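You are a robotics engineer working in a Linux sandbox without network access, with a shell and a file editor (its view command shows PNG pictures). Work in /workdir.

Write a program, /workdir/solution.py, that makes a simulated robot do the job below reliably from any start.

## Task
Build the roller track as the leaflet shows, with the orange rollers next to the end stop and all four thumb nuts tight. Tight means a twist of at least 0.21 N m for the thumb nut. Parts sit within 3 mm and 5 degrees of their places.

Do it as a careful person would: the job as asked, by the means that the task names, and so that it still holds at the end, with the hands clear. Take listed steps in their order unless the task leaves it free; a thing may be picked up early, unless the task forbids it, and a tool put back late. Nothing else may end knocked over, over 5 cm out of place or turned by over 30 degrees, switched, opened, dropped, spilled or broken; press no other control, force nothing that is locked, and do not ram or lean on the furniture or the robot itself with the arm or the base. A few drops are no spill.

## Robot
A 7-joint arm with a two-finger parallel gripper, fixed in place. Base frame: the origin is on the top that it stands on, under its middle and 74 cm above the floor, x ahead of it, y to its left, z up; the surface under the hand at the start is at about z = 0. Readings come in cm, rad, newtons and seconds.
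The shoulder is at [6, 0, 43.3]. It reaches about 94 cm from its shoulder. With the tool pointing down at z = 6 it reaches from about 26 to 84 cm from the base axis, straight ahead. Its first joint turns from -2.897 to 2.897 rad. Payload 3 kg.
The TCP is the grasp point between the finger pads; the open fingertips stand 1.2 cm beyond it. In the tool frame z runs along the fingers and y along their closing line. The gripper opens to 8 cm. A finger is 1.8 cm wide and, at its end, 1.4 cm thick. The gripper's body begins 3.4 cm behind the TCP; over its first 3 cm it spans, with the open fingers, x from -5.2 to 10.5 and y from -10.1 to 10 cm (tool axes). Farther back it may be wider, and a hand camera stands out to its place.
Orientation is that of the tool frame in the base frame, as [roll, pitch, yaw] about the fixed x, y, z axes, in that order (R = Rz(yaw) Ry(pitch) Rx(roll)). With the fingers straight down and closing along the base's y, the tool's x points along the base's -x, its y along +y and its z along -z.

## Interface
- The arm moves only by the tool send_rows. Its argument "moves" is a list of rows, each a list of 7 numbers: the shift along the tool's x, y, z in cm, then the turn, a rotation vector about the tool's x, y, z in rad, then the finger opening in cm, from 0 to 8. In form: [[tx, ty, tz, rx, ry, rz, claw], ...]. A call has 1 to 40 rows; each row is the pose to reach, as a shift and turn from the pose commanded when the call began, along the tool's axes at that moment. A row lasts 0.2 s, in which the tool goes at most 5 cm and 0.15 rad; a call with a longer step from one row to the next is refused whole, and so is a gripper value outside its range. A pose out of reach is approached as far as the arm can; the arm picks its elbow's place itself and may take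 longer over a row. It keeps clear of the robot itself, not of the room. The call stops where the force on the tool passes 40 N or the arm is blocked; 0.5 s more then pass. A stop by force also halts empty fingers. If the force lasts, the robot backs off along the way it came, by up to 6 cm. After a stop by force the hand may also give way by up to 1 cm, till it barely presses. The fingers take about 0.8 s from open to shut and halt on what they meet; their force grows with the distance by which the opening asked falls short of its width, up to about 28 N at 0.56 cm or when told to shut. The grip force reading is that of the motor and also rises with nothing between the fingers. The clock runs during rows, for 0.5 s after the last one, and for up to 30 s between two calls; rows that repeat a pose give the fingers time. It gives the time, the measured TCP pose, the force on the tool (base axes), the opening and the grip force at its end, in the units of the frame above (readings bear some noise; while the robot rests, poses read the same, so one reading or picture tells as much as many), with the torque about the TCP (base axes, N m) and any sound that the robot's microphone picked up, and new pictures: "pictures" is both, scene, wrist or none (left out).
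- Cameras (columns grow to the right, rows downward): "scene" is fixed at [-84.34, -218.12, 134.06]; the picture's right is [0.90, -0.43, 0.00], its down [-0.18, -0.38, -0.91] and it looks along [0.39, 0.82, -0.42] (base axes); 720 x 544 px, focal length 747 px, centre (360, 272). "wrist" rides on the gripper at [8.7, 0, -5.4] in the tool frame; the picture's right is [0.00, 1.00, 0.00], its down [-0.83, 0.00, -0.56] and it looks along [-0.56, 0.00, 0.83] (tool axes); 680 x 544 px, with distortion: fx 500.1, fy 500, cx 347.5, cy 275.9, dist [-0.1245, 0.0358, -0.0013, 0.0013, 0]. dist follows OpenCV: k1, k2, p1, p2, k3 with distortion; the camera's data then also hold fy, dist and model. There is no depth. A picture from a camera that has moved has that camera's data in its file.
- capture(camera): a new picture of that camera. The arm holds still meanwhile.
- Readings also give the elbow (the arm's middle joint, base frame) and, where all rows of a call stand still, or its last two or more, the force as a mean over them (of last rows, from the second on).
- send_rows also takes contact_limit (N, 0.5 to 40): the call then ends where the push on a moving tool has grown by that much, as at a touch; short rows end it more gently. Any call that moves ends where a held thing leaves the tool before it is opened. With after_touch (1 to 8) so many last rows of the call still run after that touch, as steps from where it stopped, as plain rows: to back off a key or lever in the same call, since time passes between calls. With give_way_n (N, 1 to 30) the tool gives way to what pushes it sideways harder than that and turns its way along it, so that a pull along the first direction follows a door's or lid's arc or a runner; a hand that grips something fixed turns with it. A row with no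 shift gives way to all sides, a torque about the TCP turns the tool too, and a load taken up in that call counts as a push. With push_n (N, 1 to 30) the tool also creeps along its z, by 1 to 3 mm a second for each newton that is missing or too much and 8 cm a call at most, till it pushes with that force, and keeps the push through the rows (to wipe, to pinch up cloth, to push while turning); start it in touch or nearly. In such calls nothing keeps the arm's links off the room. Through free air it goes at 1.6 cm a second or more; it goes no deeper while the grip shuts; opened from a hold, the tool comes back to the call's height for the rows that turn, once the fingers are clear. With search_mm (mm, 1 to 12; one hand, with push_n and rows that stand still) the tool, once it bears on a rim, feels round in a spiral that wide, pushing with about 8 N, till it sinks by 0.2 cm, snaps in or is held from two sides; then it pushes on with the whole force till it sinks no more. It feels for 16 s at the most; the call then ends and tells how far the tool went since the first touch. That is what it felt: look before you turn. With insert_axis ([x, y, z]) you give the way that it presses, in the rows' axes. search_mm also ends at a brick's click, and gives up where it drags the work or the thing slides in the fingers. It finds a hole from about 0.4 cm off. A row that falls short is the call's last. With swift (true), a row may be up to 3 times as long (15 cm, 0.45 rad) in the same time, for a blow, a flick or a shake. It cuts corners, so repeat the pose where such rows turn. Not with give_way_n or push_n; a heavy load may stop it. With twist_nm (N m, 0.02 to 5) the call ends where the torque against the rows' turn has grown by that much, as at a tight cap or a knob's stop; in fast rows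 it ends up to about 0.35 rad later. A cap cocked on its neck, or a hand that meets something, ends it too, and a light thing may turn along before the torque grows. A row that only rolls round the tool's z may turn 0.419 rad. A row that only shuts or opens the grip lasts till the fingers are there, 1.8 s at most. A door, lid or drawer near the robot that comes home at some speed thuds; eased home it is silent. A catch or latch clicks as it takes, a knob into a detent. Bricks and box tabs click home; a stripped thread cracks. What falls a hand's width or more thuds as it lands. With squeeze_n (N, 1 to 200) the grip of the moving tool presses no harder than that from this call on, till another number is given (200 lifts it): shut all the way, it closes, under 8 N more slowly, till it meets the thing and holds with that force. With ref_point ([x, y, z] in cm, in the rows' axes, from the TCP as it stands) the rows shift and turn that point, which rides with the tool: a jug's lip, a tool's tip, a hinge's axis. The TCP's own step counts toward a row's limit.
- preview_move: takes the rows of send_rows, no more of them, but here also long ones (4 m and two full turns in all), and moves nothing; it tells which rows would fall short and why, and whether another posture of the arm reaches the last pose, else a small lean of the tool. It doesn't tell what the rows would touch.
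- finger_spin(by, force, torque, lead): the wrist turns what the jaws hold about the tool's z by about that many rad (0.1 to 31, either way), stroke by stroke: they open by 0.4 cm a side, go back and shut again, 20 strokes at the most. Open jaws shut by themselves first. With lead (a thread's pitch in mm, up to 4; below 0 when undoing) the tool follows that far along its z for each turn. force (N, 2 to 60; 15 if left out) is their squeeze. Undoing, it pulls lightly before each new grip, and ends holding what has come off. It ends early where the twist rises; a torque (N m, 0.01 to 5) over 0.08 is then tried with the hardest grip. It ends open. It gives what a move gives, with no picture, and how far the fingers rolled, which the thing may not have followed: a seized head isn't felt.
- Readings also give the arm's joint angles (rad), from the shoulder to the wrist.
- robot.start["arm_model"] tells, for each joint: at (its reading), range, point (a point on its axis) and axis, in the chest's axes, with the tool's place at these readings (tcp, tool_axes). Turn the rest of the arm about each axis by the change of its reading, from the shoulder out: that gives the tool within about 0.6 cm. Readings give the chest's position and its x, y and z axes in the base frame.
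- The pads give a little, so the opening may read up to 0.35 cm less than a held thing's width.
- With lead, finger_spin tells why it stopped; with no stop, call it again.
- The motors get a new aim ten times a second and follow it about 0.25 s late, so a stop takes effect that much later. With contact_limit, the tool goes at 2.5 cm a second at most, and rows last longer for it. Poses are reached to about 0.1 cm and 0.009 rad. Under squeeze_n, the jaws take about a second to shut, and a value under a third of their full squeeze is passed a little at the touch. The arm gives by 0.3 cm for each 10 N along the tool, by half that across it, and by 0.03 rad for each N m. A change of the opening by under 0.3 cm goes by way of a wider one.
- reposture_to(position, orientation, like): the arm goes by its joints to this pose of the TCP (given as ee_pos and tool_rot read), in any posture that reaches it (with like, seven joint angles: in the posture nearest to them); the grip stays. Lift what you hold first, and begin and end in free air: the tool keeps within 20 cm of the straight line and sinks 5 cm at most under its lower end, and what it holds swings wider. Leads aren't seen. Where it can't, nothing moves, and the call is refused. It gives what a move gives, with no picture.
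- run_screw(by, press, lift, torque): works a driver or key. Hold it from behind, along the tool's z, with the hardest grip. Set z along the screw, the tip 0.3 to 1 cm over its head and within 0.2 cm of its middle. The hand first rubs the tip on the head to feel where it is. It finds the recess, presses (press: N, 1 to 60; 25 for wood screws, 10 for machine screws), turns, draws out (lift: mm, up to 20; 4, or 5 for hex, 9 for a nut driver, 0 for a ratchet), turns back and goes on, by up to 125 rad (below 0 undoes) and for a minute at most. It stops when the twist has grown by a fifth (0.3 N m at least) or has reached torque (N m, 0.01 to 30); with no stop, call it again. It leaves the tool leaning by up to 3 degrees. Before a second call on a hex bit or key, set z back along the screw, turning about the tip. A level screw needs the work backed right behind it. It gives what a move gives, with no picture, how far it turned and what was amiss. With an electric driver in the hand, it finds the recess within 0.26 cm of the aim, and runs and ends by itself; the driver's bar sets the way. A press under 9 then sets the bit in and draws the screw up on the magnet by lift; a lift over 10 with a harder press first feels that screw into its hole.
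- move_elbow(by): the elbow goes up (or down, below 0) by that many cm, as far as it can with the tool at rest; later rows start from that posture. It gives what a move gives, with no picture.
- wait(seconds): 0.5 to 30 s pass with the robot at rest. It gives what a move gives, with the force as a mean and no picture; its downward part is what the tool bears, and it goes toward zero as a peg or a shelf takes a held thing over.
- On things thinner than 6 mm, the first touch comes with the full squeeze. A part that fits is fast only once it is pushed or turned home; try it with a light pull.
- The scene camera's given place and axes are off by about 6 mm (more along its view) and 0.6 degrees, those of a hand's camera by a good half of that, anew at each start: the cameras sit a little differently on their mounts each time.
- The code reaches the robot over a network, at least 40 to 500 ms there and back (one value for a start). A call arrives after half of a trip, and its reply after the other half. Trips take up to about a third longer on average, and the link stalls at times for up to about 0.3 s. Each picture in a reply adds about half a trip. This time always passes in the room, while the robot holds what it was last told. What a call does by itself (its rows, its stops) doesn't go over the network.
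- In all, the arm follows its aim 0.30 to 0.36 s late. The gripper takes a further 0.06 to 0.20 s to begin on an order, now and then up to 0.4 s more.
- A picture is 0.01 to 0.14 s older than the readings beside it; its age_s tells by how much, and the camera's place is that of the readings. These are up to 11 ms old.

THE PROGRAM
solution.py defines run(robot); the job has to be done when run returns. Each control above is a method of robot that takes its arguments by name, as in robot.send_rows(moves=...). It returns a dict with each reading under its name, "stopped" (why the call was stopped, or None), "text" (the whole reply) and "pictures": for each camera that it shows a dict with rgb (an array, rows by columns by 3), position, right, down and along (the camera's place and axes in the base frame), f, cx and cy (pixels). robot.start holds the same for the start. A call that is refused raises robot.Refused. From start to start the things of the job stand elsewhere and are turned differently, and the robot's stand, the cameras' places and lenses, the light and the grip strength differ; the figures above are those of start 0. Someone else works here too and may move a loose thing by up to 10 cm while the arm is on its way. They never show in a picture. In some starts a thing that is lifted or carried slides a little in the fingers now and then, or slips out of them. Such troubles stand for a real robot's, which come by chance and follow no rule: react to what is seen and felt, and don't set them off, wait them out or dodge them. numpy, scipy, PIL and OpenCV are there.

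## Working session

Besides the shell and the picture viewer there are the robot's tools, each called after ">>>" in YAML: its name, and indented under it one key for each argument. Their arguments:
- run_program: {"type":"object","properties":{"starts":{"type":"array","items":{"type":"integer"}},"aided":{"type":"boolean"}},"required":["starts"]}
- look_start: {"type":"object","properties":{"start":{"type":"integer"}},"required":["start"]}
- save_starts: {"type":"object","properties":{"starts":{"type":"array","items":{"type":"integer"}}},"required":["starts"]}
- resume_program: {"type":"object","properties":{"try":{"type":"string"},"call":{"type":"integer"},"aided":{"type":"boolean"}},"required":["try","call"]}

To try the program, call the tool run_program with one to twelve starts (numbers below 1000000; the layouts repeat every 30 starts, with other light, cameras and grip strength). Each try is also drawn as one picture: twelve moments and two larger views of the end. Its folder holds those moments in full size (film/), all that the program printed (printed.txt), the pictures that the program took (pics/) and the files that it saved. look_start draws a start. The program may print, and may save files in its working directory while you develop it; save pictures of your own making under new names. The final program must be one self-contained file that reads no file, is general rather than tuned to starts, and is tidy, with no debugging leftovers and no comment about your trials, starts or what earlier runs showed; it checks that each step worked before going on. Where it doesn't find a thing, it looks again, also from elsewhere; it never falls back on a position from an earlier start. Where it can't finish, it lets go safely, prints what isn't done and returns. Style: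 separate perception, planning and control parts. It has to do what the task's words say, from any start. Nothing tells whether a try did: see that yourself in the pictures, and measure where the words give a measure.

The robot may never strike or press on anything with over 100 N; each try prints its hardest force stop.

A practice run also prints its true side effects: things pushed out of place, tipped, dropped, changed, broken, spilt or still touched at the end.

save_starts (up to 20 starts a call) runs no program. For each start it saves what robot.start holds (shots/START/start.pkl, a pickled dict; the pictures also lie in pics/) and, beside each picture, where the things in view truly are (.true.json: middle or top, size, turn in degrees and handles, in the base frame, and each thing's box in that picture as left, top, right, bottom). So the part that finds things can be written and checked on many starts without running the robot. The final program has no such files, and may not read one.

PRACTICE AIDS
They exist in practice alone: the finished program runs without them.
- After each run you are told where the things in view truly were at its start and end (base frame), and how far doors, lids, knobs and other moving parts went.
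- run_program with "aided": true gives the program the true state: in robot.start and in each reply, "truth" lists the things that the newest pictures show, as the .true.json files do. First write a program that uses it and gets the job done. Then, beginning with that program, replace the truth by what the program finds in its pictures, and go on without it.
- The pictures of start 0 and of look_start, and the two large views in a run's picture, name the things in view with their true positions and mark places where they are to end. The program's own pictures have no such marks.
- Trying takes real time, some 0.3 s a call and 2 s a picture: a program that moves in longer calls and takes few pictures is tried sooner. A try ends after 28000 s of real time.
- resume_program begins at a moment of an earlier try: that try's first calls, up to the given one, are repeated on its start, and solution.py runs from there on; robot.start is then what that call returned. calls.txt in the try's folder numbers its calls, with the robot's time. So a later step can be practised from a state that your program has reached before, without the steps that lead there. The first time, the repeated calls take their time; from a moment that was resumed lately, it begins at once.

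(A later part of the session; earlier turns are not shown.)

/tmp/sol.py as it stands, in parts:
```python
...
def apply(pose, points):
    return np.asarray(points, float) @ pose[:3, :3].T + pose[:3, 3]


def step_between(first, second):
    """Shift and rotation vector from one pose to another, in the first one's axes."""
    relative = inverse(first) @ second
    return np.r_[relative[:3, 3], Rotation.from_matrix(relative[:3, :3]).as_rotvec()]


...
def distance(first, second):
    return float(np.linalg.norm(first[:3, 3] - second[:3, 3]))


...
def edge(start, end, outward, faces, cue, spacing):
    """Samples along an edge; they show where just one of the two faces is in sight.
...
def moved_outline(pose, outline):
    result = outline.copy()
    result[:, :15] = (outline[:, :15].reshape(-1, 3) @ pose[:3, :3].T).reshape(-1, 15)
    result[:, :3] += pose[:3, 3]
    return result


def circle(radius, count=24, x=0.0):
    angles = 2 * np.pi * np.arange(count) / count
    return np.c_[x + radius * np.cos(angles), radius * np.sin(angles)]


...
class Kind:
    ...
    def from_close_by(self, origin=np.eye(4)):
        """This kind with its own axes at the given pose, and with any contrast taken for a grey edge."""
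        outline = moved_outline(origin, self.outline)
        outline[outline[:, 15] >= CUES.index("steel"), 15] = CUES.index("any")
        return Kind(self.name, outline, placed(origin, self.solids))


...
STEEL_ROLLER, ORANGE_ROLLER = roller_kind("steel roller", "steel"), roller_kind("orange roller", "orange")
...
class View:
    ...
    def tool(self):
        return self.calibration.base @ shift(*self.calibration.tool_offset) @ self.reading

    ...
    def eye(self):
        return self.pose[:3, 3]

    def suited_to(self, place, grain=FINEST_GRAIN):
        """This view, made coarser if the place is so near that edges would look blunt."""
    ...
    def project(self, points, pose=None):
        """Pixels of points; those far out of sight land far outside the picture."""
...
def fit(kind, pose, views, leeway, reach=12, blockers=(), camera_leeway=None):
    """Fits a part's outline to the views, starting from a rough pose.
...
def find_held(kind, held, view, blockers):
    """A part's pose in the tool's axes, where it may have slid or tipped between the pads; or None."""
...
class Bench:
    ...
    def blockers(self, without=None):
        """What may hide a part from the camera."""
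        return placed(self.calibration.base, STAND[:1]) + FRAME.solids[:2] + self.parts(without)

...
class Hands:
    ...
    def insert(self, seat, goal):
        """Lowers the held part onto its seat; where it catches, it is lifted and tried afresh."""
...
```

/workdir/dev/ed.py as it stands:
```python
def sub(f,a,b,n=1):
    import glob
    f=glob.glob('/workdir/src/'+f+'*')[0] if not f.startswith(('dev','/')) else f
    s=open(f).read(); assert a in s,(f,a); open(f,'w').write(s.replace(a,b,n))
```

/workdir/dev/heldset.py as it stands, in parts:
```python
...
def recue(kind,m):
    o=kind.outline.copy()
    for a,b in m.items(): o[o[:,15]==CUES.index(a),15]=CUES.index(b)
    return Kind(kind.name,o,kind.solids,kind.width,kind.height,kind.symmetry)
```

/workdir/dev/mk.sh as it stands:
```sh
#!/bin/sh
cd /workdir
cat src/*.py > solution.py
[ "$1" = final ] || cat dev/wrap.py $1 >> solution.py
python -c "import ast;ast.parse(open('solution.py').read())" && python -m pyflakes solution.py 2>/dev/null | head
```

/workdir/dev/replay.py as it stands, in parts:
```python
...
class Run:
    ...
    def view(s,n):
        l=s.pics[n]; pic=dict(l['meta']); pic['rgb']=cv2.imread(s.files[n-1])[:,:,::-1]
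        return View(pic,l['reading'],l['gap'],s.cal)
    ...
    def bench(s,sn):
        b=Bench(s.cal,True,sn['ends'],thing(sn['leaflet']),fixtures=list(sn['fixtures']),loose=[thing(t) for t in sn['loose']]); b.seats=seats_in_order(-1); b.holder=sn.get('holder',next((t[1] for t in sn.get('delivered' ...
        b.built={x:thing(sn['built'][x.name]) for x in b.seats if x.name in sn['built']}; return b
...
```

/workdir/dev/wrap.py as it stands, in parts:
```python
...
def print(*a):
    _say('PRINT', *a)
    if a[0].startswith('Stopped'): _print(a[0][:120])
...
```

```bash
cd /workdir; awk '/ADVANCE orange roller in notch 8/{f=1} /ADVANCE orange roller in notch 9/{f=0} f' runs/032_start331/trace.txt | cut -c1-150 | head -50; awk '/ADVANCE guide bar on the far/{f=1} /ADVANCE thumb/{f=0} f' runs/032_start336/trace.txt | cut -c1-150 | grep -v -E "steer|swing" | head -48
```

```text
[ 421 c231] ADVANCE orange roller in notch 8
[ 421 c231]  take orange  [0.5, -33.26, 2.3] y-0.00 s0.65 grip [0.0, 0.0, -0.35, -0.0, 0.0, -3.14] 4.6 -> orange roller in notch 8
[ 425 c234]   again True p63 d [-0.01, 0.03, 0.05, 0.0, 0.0] s0.93 
[ 428 c235]   creep False left [-0.02, -0.03, -0.07] F [0.0, 0.2, -0.4] T [0.01, 0.03, -0.01]
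[ 432 c237]   creep False left [0.04, -0.02, -0.03] F [-0.1, -0.1, -0.3] T [0.01, -0.01, -0.06]
[ 433 c238]   grip True 2.73 36.1 [0.45, -33.2, 2.71]
[ 436 c242]   held p64 d [0.038, 0.034, 0.11, -0.009] 
[ 442 c246]   held p65 d [-0.062, -0.036, -0.379, 0.019] 
[ 453 c248]   creep True left [0.05, -0.0, -0.2] F [-0.4, 0.0, -0.3] T [0.02, -0.03, 0.02]
[ 453 c249]   held p66 d [-0.432, -0.155, -1.31, 0.0] 
[ 457 c251]   held p67 d [-0.579, 0.014, 0.016, -0.015] 
[ 464 c254]   creep True left [-0.05, -0.0, -0.99] F [-0.1, 0.2, 0.0] T [-0.01, -0.05, 0.0]
[ 469 c255]   rub False [1.1, -13.86, 6.82] F [2.4, -0.3, 1.8]
[ 471 c256]   creep True left [0.11, 0.01, -0.87] F [0.2, 0.3, -1.5] T [-0.03, 0.03, 0.01]
[ 471 c257]   held p68 d [0.031, -0.002, 0.173, -0.025] 
[ 472 c259]   held p69 d [0.011, -0.011, -0.016, -0.0] 
[ 478 c261]   creep True left [-0.04, 0.02, -1.14] F [0.2, -1.1, -0.6] T [-0.04, -0.05, 0.0]
[ 483 c262]   rub False [1.19, -13.85, 6.8] F [1.4, -1.1, 1.9]
[ 485 c263]   creep True left [0.09, -0.01, -1.01] F [0.4, -0.7, -1.8] T [0.03, 0.0, -0.02]
[ 485 c264]   held p70 d [0.049, 0.029, -0.036, -0.037] 
[ 486 c266]   held p71 d [0.004, -0.006, 0.003, -0.0] 
[ 494 c271]   creep True left [0.03, 0.02, -1.25] F [0.5, 0.0, -1.5] T [-0.02, -0.02, -0.01]
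[ 499 c272]   rub False [1.01, -13.83, 6.85] F [1.6, -0.7, 2.2]
[ 501 c273]   creep True left [0.1, -0.01, -1.0] F [0.1, -0.1, -2.1] T [0.03, 0.03, -0.04]
[ 501 c274]   held p72 d [0.07, -0.02, -0.096, -0.029] 
[ 502 c276]   held p73 d [0.002, 0.012, 0.023, -0.005] 
[ 510 c281]   creep True left [-0.04, -0.0, -1.29] F [0.2, 0.2, -1.6] T [-0.02, -0.01, -0.01]
[ 515 c282]   rub False [1.08, -13.73, 6.92] F [-0.1, -1.5, 1.7]
[ 517 c283]   creep True left [0.09, 0.01, -1.03] F [-1.3, -0.4, -0.8] T [-0.03, -0.01, -0.07]
[ 517 c284]   held p74 d [0.069, 0.012, -0.143, -0.036] 
[ 518 c286]   held p75 d [0.002, 0.004, 0.001, -0.001] 
[ 524 c288]   creep True left [0.01, -0.03, -1.07] F [-2.6, 1.9, 2.6] T [0.08, -0.15, 0.12]
[ 529 c289]   rub False [1.02, -13.94, 6.86] F [0.7, 1.4, 0.9]
[ 530 c290]   creep True left [0.04, 0.0, -0.98] F [0.2, -0.2, -2.5] T [0.0, -0.01, 0.06]
[ 530 c291]   held p76 d [0.011, -0.006, -0.012, -0.004] 
[ 532 c292]   !! insert Trouble the orange roller does not go onto its seat
[ 532 c292] PRINT Trouble with the orange roller in notch 8: the orange roller does not go onto its seat.
[ 532 c292]  PUT BACK
[ 537 c296]   held p77 d [-0.005, 0.005, -0.169, 0.004] 
[ 542 c298]   creep True left [-0.01, 0.04, -0.55] F [-0.2, 1.0, -0.7] T [0.02, -0.07, 0.01]
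[ 542 c299]   held p78 d [0.005, -0.009, 0.044, -0.001] 
[ 542 c299]   let go at [0.51, -33.24, 2.64]
[ 545 c301] search ['orange roller'] [1.28, -33.92, 8.61]
[ 553 c308]   add orange  [1.47, -33.2, 3.0] y-0.00 s0.76 tilt [0.16, -0.0] 
[ 553 c308] ADVANCE orange roller in notch 8
[ 553 c308]  take orange  [1.47, -33.2, 3.0] y-0.00 s0.76 tilt [0.16, -0.0] grip [0.0, 0.0, -0.35, -0.0, 0.0, -3.14] 4.6 -> orange roller in notch 8
[ 573 c311]   again True p82 d [-0.08, 0.01, 0.04, 0.0, -0.0] s0.95 
[ 576 c312]   creep False left [-0.07, -0.03, 0.05] F [0.0, 0.5, 0.3] T [0.01, -0.01, 0.01]
[ 582 c317]   creep False left [0.04, 0.03, 0.01] F [-0.1, 0.4, -0.2] T [0.0, 0.03, -0.02]
[ 584 c318]   grip True 2.73 36.4 [1.28, -33.2, 3.35]
[ 504 c275] ADVANCE guide bar on the far rail
[ 512 c277]   creep False left [0.05, 0.0, 0.02] F [-1.1, -0.4, 0.3] T [0.02, 0.02, 0.03]
[ 516 c280] leaflet leaflet [13.83, -6.18, 0.0] y0.01 s1.00
[ 516 c280] ADVANCE guide bar on the far rail
[ 516 c280]  drag guide b [-23.16, -3.01, 0.78] y1.46 s0.96 [-25.16, -20.69, 3.16] [0.0, -9.0, 0.0]
[ 530 c285]   again True p73 d [-0.04, -0.09, 0.01, 0.0, -0.0] s0.88 
[ 537 c290]   creep True left [0.02, 0.32, -0.51] F [0.8, 0.0, 0.1] T [-0.01, 0.03, -0.02]
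[ 539 c292]   press True [0.4, 1.1, 15.2]
[ 546 c293]   creep False left [0.06, -0.05, -0.05] F [0.2, 2.5, 9.0] T [0.01, 0.01, -0.02]
[ 548 c294] search ['guide bar'] [-23.08, -12.06, 0.79]
[ 558 c301]   add guide b [-23.12, -11.89, 0.88] y1.46 s0.99 
[ 558 c301] ADVANCE guide bar on the far rail
[ 558 c301]  take guide b [-23.12, -11.89, 0.88] y1.46 s0.99 grip [-11.5, -0.0, -0.7, 0.0, 0.0, -3.14] 4.2 -> guide bar on the far rail
[ 573 c305]   REFUSED reposture_to it found no way there; nothing moved [-0.46, -0.45, -0.05, 2.96, -0.14, 0.91, -3.11] [-0.4, 0.24, -1.03, 2.93, -1.9
[ 576 c307]   REFUSED reposture_to it found no way there; nothing moved [-0.45, -0.11, -0.52, 2.94, -1.06, 0.34, -2.0] [-0.4, 0.24, -1.03, 2.93, -1.99
[ 576 c308]   REFUSED reposture_to it found no way there; nothing moved [-0.45, -0.11, -0.52, 2.94, -1.06, 0.34, -2.0] [-0.43, 0.07, -0.77, 2.93, -1.5
[ 578 c310]   REFUSED reposture_to it found no way there; nothing moved [-0.53, -0.02, -0.56, 2.94, -1.28, 0.2, -1.72] [-0.43, 0.07, -0.77, 2.93, -1.5
[ 578 c310] PRINT Trouble with the guide bar on the far rail: the arm does not reach a pose.
[ 578 c310]   let go at [-16.54, -27.41, 16.21]
[ 581 c312] ADVANCE guide bar on the far rail
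[ 581 c312]  take guide b [-23.12, -11.89, 0.88] y1.46 s0.99 grip [-11.5, -0.0, -0.7, 0.0, 0.0, -3.14] 4.2 -> guide bar on the far rail
[ 588 c317]   again True p77 d [-0.01, -0.01, 0.06, 0.0, -0.0] s1.00 
[ 591 c318]   creep False left [-0.02, 0.01, -0.01] F [0.0, -0.3, -0.2] T [-0.01, -0.01, 0.04]
[ 596 c321]   creep False left [-0.02, -0.07, -0.03] F [-0.1, -0.4, 0.4] T [-0.02, 0.02, 0.0]
[ 598 c322]   grip True 2.16 39.8 [-24.39, -23.26, 1.66]
[ 601 c326]   held p78 d [0.06, -0.017, -0.053, 0.002] 
[ 612 c332]   held p79 d [-0.032, 0.018, 0.035, -0.001] 
[ 617 c334]   creep True left [-0.07, 0.01, -2.02] F [0.2, 0.5, -1.4] T [-0.19, 0.0, -0.01]
[ 622 c335]   rub False [8.71, -11.44, 6.69] F [-0.8, 1.0, 3.9]
[ 623 c336]   creep True left [-0.04, 0.01, -0.35] F [0.3, -0.3, -1.1] T [-0.35, 0.01, -0.26]
[ 623 c337]   held p80 d [-0.059, -0.049, -0.034, 0.0] 
[ 623 c337]   add guide b [8.7, 0.0, 5.9] y1.57 s1.00 
[ 623 c337]   let go at [8.68, -0.05, 5.9]
[ 630 c340]   confirm guide bar on the far rail True p81 [([0.18, -0.0, 0.11, -0.0, -0.0, 0.0], 0.75)] 
[ 630 c340] ADVANCE guide bar on the near rail
[ 630 c340]  drag guide b [-15.84, -2.3, 0.8] y1.53 s0.98 [-15.84, -2.3, 2.9] [-2.0, -9.0, 0.0]
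[ 640 c344]   again True p82 d [0.0, 0.0, 0.02, 0.0, -0.0] s1.00 
[ 644 c346]   creep True left [-0.01, -0.01, -0.55] F [0.2, 0.6, 0.3] T [0.03, -0.01, 0.01]
[ 647 c349]   press True [0.1, -0.9, 7.9]
[ 652 c350]   creep True left [-0.8, -3.37, -0.11] F [0.4, 0.7, 1.7] T [-0.02, -0.01, -0.03]
[ 654 c351] search ['guide bar'] [-17.84, -11.3, 0.82]
[ 673 c363]   add guide b [-16.96, -7.96, 0.88] y1.53 s1.00 
[ 673 c363] ADVANCE guide bar on the near rail
[ 673 c363]  drag guide b [-16.96, -7.96, 0.88] y1.53 s1.00 [-16.96, -7.96, 2.98] [-1.0, -3.0, 0.0]
[ 688 c370]   again True p86 d [0.0, -0.01, 0.03, 0.0, -0.0] s1.00 
[ 693 c372]   creep True left [-0.04, 0.01, -0.47] F [0.1, -0.2, -0.3] T [-0.02, 0.01, -0.02]
[ 696 c375]   press True [0.3, -0.3, 10.1]
[ 699 c376]   creep False left [0.04, -0.16, -0.06] F [0.6, 2.8, 10.7] T [0.0, -0.05, 0.06]
```

```bash
cd /workdir; grep -n "COMFORTABLE" src/*.py | cut -c1-140; python - <<'E'
import sys; sys.path.insert(0,'/workdir/dev')
from replay import *
import inspect, data
R=Run('032_start331')
print([n for n in dir(data) if n in('draw','mont')])
ims=[]
for n in (65,66,67):
    v=R.view(n); sn=[s for s in R.snaps if s['tag']=='held' and s['pics']==n-1][0]
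    nx=[s for s in R.snaps if s['pics']>=n][0]
    im=np.ascontiguousarray(cv2.imread(R.files[n-1]))
    for H,c in ((sn['before'],(0,255,0)),(nx['held'],(255,0,255))):
        for p in v.project(apply(v.tool@H,ORANGE_ROLLER.outline[:,:3])): cv2.circle(im,tuple(int(x) for x in p),1,c,-1)
    ims.append(im); print(n,sn['before'][:3,3],nx['held'][:3,3],v.tool[:3,3])
cv2.imwrite('/tmp/o.png',np.hstack(ims))
E
```

```text
src/35_route.py:5:TIGHT, COMFORTABLE = 0.08, 0.35  # clearances beside a part
src/40_plan.py:238:    def _can_be_taken(self, thing, standing_for, seats, margin=COMFORTABLE):
src/40_plan.py:312:        for margin, step, thing in itertools.product((COMFORTABLE, 2 * TIGHT), sorted(steps, key=np.linalg.norm), things)
['draw', 'mont']
65 [-0.09  0.03  0.25] [-0.03 -0.    0.63] [ -0.06 -13.84   7.6 ]
66 [-0.03 -0.    0.63] [ 0.41 -0.17  1.94] [ -0.09 -13.8    4.78]
67 [ 0.41 -0.17  1.94] [ 0.99 -0.16  1.92] [ -0.04 -13.84   9.27]
```

View /tmp/o.png

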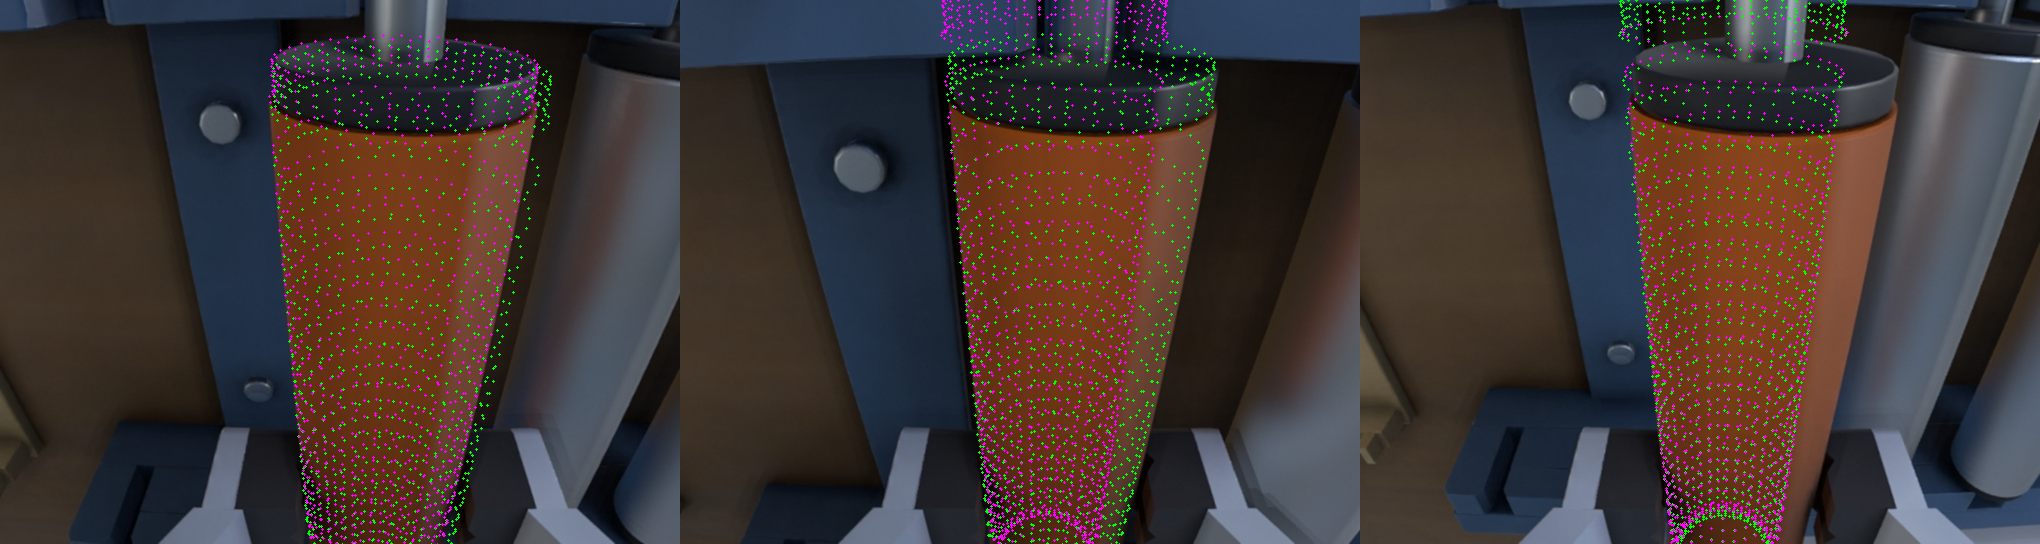

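```bash
cd /workdir; sed -n 1,263p src/20_view.py | grep -v '^$' | sed -n '12,215p'; cat dev/heldset.py
```

```text
    return cv2.remap(image, pixels[..., 0], pixels[..., 1], cv2.INTER_LINEAR, borderMode=cv2.BORDER_REPLICATE)
def hidden(eye, points, solids, margin=0.0):
    """Which points lie behind one of the boxes, as seen from the eye."""
    result = np.zeros(points.shape[:-1], bool)
    for pose, half, rounding in solids:
        size = half + 0.7 * rounding + margin
        start = (eye - pose[:3, 3]) @ pose[:3, :3]
        rays = (points - eye) @ pose[:3, :3] + 1e-9
        first, second = (-size - start) / rays, (size - start) / rays
        enter, leave = np.minimum(first, second).max(-1), np.maximum(first, second).min(-1)
        result |= (enter < leave) & (enter < 1) & (leave > 0)
    return result
@dataclass
class Calibration:
    """Where the robot stands, and how its hand camera is off in place and colour."""
    base: np.ndarray = field(default_factory=lambda: np.eye(4))
    camera: np.ndarray = field(default_factory=lambda: np.eye(4))
    tool_offset: np.ndarray = field(default_factory=lambda: np.zeros(3))
    cast: np.ndarray = field(default_factory=lambda: np.zeros(2))
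class View:
    """A picture of the hand camera, with the reading of the tool that goes with it."""
    def __init__(self, picture, reading, opening, calibration):
        self.rgb = cv2.GaussianBlur(picture["rgb"].astype(np.float32), (0, 0), 0.7)
        self.told, self.reading, self.opening = camera_pose(picture), reading, opening
        self.calibration = calibration
        self.focal = np.array([picture["f"], picture.get("fy", picture["f"])])
        self.centre = np.array([picture["cx"], picture["cy"]])
        self.distortion = np.array(picture.get("dist", np.zeros(5)))
        self._cues = {}
    @property
    def pose(self):
        return self.calibration.base @ self.told @ self.calibration.camera
    @property
    def tool(self):
        return self.calibration.base @ shift(*self.calibration.tool_offset) @ self.reading
    @property
    def eye(self):
        return self.pose[:3, 3]
    def suited_to(self, place, grain=FINEST_GRAIN):
        """This view, made coarser if the place is so near that edges would look blunt."""
        factor = np.linalg.norm(place - self.eye) * grain / self.focal[0]
        if factor > 0.8:
            return self
        view = copy.copy(self)
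        view.rgb = cv2.resize(self.rgb, None, fx=factor, fy=factor, interpolation=cv2.INTER_AREA)
        view.focal, view.centre, view._cues = self.focal * factor, (self.centre + 0.5) * factor - 0.5, {}
        return view
    def project(self, points, pose=None):
        """Pixels of points; those far out of sight land far outside the picture."""
        local = apply(inverse(self.pose if pose is None else pose), points)
        x, y = np.moveaxis(local[..., :2] / np.maximum(local[..., 2:], 1e-3), -1, 0)
        k1, k2, p1, p2, k3 = self.distortion
        square = np.minimum(x * x + y * y, 1.5)
        gain = 1 + square * (k1 + square * (k2 + square * k3))
        x, y = (x * gain + 2 * p1 * x * y + p2 * (square + 2 * x * x),
                y * gain + 2 * p2 * x * y + p1 * (square + 2 * y * y))
        return np.stack([x, y], -1) * self.focal + self.centre
    def shows(self, points, blockers=(), border=4):
        pixels = self.project(points)
        inside = ((pixels > border) & (pixels < np.array(self.rgb.shape[1::-1]) - 1 - border)).all(-1)
        inside[inside] = ~hidden(self.eye, points[inside], [*placed(self.tool, fingers(self.opening)), *blockers], 0.12)
        return inside
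    def covers(self, thing, blockers):
        """The share of a thing that is in sight."""
        return self.shows(apply(thing.pose, thing.kind.outline[::7, :3]), blockers).mean()
    def chroma(self):
        """The logarithms of red over green and of green over blue."""
        logs = np.log(cv2.GaussianBlur(self.rgb, (0, 0), 0.8) + 2)
        return logs[..., :2] - logs[..., 1:]
    def cue(self, name):
        """A picture that is high where things have this colour; 0.3 is a clear contrast."""
        key = (name, *self.calibration.cast)
        if key not in self._cues:
            self._cues = dict(list(self._cues.items())[-3:])
            rg, gb = np.moveaxis(self.chroma() - self.calibration.cast.astype(np.float32), -1, 0)
            light = np.log(self.rgb.max(-1) + 2)
            tint = np.minimum(np.abs(rg + gb + 0.2), 0.8)
            self._cues[key] = {
                "blue": lambda: np.clip(-rg - gb, 0.0, 0.7),
                "yellow": lambda: np.clip(gb - np.abs(rg), 0.0, 0.9),
                "red": lambda: np.clip(rg - np.abs(gb), 0.1, 1.0),
                "orange": lambda: np.clip(np.minimum(rg, gb), 0.2, 0.7) * 2,
                "steel": lambda: light - 0.6 * tint,
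                "black": lambda: -light - 0.8 * tint,
                "seam": lambda: -light,
                "light": lambda: light,
                "grey": lambda: -tint,
                "warm": lambda: rg + gb,
                "any": lambda: 0.7 * np.log(self.rgb + 6),
            }[name]()
        return self._cues[key]
    def edges(self, outline, pose, reach, blockers):
        """Looks across a part's outline for the edges that belong to it.
        Returns the samples that are in sight, their normals in the picture,
        the pixels found, and whether there was an edge.
        """
        rows = moved_outline(pose, outline)
        sight = self.eye - rows[:, :3]
        sight /= np.linalg.norm(sight, axis=1, keepdims=True)
        facing = [np.sum(rows[:, k:k + 3] * sight, 1) for k in (9, 12)]
        keep = np.where(rows[:, 12:15].any(1), (facing[0] > 0) != (facing[1] > 0), facing[0] > 0.2)
        bulges = np.cross(rows[:, 3:6], sight)
        bulges *= np.sign(np.sum(bulges * rows[:, 6:9], 1, keepdims=True)) / (np.linalg.norm(bulges, axis=1, keepdims=True) + 1e-9)
        rows[:, :3] += rows[:, 16:] * bulges
        keep[keep] = self.shows(rows[keep, :3] + 0.4 * sight[keep], blockers)
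        rows = rows[keep]
        if not len(rows):
            return rows, np.zeros((0, 2)), np.zeros((0, 2)), np.zeros(0, bool)
        pixels = self.project(rows[:, :3])
        normals = (self.project(rows[:, :3] + 0.01 * rows[:, 3:6]) - pixels)[:, ::-1] * [1, -1]
        normals *= np.sign(np.sum(normals * (self.project(rows[:, :3] + 0.01 * rows[:, 6:9]) - pixels), 1))[:, None]
        normals /= np.linalg.norm(normals, axis=1, keepdims=True) + 1e-12
        lines = pixels[:, None] + np.arange(-reach - 3, reach + 4)[:, None] * normals[:, None]
        offsets = np.arange(-reach, reach + 1)
        drops = np.zeros((len(rows), len(offsets)))
        for index in np.unique(rows[:, 15]):
            chosen = rows[:, 15] == index
            profiles = sample(self.cue(CUES[int(index)]), lines[chosen])
            drop = ndimage.correlate1d(profiles, np.array([1, 1, 1, 0, -1, -1, -1]) / 3, axis=1)[:, 3:-3]
            drops[chosen] = drop if drop.ndim == 2 else np.linalg.norm(drop, axis=2)
        best = np.argmax(drops * (1 - 0.4 * np.abs(offsets) / reach), 1)
        found = drops[np.arange(len(best)), best] > 0.13
        pixels = pixels + offsets[best, None] * normals
        return moved_outline(inverse(pose), rows), normals, pixels + self._half_way(pixels, normals)[:, None] * normals, found
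    def _half_way(self, pixels, normals):
        """How far along the normals the colour is half way between inside and outside."""
        colours = sample(self.rgb, pixels[:, None] + np.arange(-3, 4)[:, None] * normals[:, None])
        contrast = colours[:, :1] - colours[:, -1:]
        shares = np.sum((colours - colours[:, -1:]) * contrast, 2) / (np.sum(contrast ** 2, 2) + 1e-6)
        return np.clip(shares, 0, 1).sum(1) - 3.5
def fit(kind, pose, views, leeway, reach=12, blockers=(), camera_leeway=None):
    """Fits a part's outline to the views, starting from a rough pose.
    leeway tells how far the pose may be off along and about the part's own axes;
    with camera_leeway the camera's place on its mount is corrected as well.
    The result's support is the share of the outline that lies on an edge; each of its colours counts alike.
    """
    scales = np.r_[leeway, np.zeros(6) if camera_leeway is None else camera_leeway]
    free = np.flatnonzero(scales)
    calibration, values = views[0].calibration, np.zeros(12)
    mount = calibration.camera
    def misses(trial):
        part, camera = pose @ nudge(trial[:6]), mount @ nudge(trial[6:])
        return np.concatenate([
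            np.sum((view.project(apply(part, rows[:, :3]), calibration.base @ view.told @ camera) - pixels) * normals, 1)
            for view, (rows, normals, pixels, _) in zip(views, matches)])
    for window in (reach, reach, (reach + 3) // 2, (reach + 8) // 4, 3, 3):
        matches = [view.edges(kind.outline, pose @ nudge(values[:6]), window, blockers) for view in views]
        found = np.concatenate([match[3] for match in matches])
        if found.sum() < 8:
            return Thing(kind, pose, 0.0)
        errors = misses(values)
        slopes = np.array([(misses(values + 1e-4 * np.eye(12)[k]) - errors) / 1e-4 for k in free]).T * scales[free]
        step = np.zeros(len(free))
        for tolerance in np.geomspace(window, max(0.6, window / 6), 5):
            weights = found / (1 + ((errors + slopes @ step) / tolerance) ** 2) ** 2 / 2
            step = -np.linalg.solve(slopes.T @ (slopes * weights[:, None]) + np.eye(len(free)),
                                    slopes.T @ (weights * errors) + values[free] / scales[free])
        values[free] += step * scales[free]
        calibration.camera = mount @ nudge(values[6:])
    hits = found & (np.abs(misses(values)) < 1.8)
    cues = np.concatenate([match[0][:, 15] for match in matches])
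    groups = [hits[cues == cue] for cue in np.unique(cues)]
    support = np.average([group.mean() for group in groups], weights=[min(len(group), 15) for group in groups])
    return Thing(kind, pose @ nudge(values[:6]), float(support))
def best_fit(kind, pose, steps, views, leeway, reach, blockers):
    """The best of the fits that start from a rough pose, and from a few steps away from it."""
    rough = Thing(kind, pose, 0.0)
    views = [view for view in views if view.covers(rough, blockers) > 0.08]
    best = fit(kind, pose, views, leeway, reach, blockers) if views else rough
    for step in steps:
        if views and best.support < 0.83:
            other = fit(kind, pose @ nudge(step), views, leeway, reach, blockers)
            best = other if other.support > best.support + 0.04 else best
    return best
def either_way(axis, amount):
    return [side * amount * np.eye(6)[axis] for side in (-1, 1)]
class Plan:
    """The views of a level surface, merged into a map."""
    def __init__(self, views, xs, ys, height, cell=0.3, blockers=()):
        self.origin, self.cell, self.height = np.array([xs[0], ys[0]]), cell, height
        x, y = np.meshgrid(np.arange(*xs, cell), np.arange(*ys, cell))
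        points = np.dstack([x, y, np.full_like(x, height)])
        self.layers = []
        for view in views:
            steepness = (view.eye[2] - height) / np.linalg.norm(view.eye - points, axis=2)
            self.layers.append((view, view.project(points), view.shows(points, blockers) * steepness ** 10))
        self.seen = sum(weight for _, _, weight in self.layers) > 0
    def image(self, cue):
        total = sum(sample(view.cue(cue), pixels) * weight for view, pixels, weight in self.layers)
        return (total / (sum(weight for _, _, weight in self.layers) + 1e-12)).astype(np.float32)
    def search(self, cue, shape, radius, yaws, contrast, count):
        """Level poses where a shape stands out from what lies round it, the clearest first.
        shape(x, y) gives a mask of the part and masks of its surroundings.
        """
        image, seen = self.image(cue), self.seen.astype(np.float32)
        steps = np.arange(-int(radius / self.cell), int(radius / self.cell) + 1) * self.cell
        x, y = np.meshgrid(steps, steps)
        best, best_yaw = np.full(image.shape, -1.0), np.zeros(image.shape)
        for yaw in yaws:
            means, shares = [], []
            for mask in shape(x * np.cos(yaw) + y * np.sin(yaw), y * np.cos(yaw) - x * np.sin(yaw)):
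                kernel = (mask / mask.sum()).astype(np.float32)
                shares.append(cv2.filter2D(seen, -1, kernel, borderType=cv2.BORDER_CONSTANT))
                means.append(cv2.filter2D(image, -1, kernel, borderType=cv2.BORDER_CONSTANT) / (shares[-1] + 1e-4))
import sys; sys.path.insert(0,'/workdir/dev')
from replay import *
KEY={'end stop':'stop','guide bar':'bar','steel roller':'steel','orange roller':'brake','thumb nut':'nut'}
def cases(pats,tag='held'):
    out=[]
    for d in sorted(sum((glob.glob('/workdir/runs/'+p) for p in pats),[])):
        r=Run(d)
        for sn in r.snaps:
            if sn['tag']!=tag: continue
            n=sn['pics']+1
            if n not in r.pics or not r.pics[n]['truth']: continue
            v=r.view(n); kind=KINDS[sn['kind'] if tag=='held' else sn['thing'][0]]
            ts=[t for t in r.pics[n]['truth'] if KEY[kind.name] in t['name']]
            if not ts: continue
            prior=v.tool@sn['before'] if tag=='held' else sn['thing'][1]
            t=min(ts,key=lambda t:np.linalg.norm(apply(r.base,t['centre'])-prior[:3,3]))
            p=apply(r.base,t['centre'])+[0,0,.12]
            out.append(dict(name=os.path.basename(d)[:3]+'_'+d.split('start')[1]+'p%d'%n,v=v,kind=kind,prior=prior,p=p,tilt=t.get('tilt'),r=r,sn=sn))
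    return out
def recue(kind,m):
    o=kind.outline.copy()
    for a,b in m.items(): o[o[:,15]==CUES.index(a),15]=CUES.index(b)
    return Kind(kind.name,o,kind.solids,kind.width,kind.height,kind.symmetry)
```

```bash
cd /workdir; cat > /tmp/h1.py <<'E'
import sys; sys.path.insert(0,'/workdir/dev')
from replay import *
from heldset import recue
ANY=recue(ORANGE_ROLLER,{'orange':'any'}); D=[];S=[]
def sup(kind,held,v):
    f=apply(v.tool,[4,0,0]); sh=kind.from_close_by(held); lw=(.3,.03,.3,0,.05,.003)
    return fit(sh,v.tool,[v.suited_to(f,55)],lw,5).support
for d in sorted(sum([glob.glob('/workdir/runs/'+p) for p in sys.argv[1:]],[])):
    try: r=Run(d)
    except Exception: continue
    for sn in r.snaps:
        if sn['tag']=='held' and sn['kind']=='orange roller':
            n=sn['pics']+1; v=r.view(n); B=r.bench(sn).blockers(); h=sn['before']
            a,b=find_held(ORANGE_ROLLER,h,v,B),find_held(ANY,h,v,B)
            f=lambda x: None if x is None else step_between(h,x)[[0,1,2,4]].round(2)
            if a is None or b is None or distance(a,b)>.2: print(d[-12:],n,h[:3,3],f(a),f(b),flush=True)
            if a is not None and b is not None: D.append([np.abs(f(a)),np.abs(f(b))]); S.append([sup(ORANGE_ROLLER,a,v),sup(ANY,b,v)])
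print(len(D),np.median(D,0).round(3),np.percentile(D,90,0).round(3),np.percentile(S,[2,10,50],0))
E
python /tmp/h1.py '032_*' '027_start20[0-5]' & (sleep 5; python /tmp/h1.py '031_*' '027_start20[6-9]' '027_start21*'); wait
```

```text
032_start331 66 [-0.03 -0.    0.63] [-0.43 -0.15 -1.31  0.  ] [ 0.01  0.01  0.07 -0.  ]
108 [[0.03 0.02 0.03 0.  ]
 [0.03 0.02 0.03 0.  ]] [[0.06 0.03 0.07 0.01]
 [0.06 0.03 0.07 0.01]] [[0.71 0.76]
 [0.74 0.8 ]
 [0.91 0.93]]
123 [[0.02 0.02 0.03 0.  ]
 [0.02 0.02 0.03 0.  ]] [[0.05 0.04 0.11 0.01]
 [0.04 0.04 0.1  0.01]] [[0.67 0.77]
 [0.73 0.81]
 [0.89 0.93]]
```

```bash
cd /workdir; python - <<'E'
import sys; sys.path.insert(0,'/workdir/dev')
from ed import sub
sub('10','''CUES = ("blue", "yellow", "red", "orange", "seam", "steel", "black", "light", "any")
''','''GREYS = ("steel", "black", "light")
CUES = ("blue", "yellow", "red", "orange", "seam", *GREYS, "any")
''')
sub('10','''    def from_close_by(self, origin=np.eye(4)):
        """This kind with its own axes at the given pose, and with any contrast taken for a grey edge."""
        outline = moved_outline(origin, self.outline)
        outline[outline[:, 15] >= CUES.index("steel"), 15] = CUES.index("any")
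''','''    def from_close_by(self, origin=np.eye(4), glossy=GREYS):
        """This kind with its own axes at the given pose, and with any contrast taken for an edge of a glossy colour."""
        outline = moved_outline(origin, self.outline)
        outline[np.isin(outline[:, 15], [CUES.index(cue) for cue in glossy]), 15] = CUES.index("any")
''')
sub('25','kind.from_close_by(held), apply','kind.from_close_by(held, ("orange", *GREYS)), apply')
E
sh dev/mk.sh; rm -rf /tmp/src_033; cp -r src /tmp/src_033; python /tmp/h1.py '032_start331' | tail -3
(nice -n 15 python dev/stress.py 120 420 0 > /tmp/s2.txt 2>&1 &)
```

```text
 [0.05 0.03 0.18 0.03]] [[0.69 0.84]
 [0.71 0.86]
 [0.87 0.89]]
```

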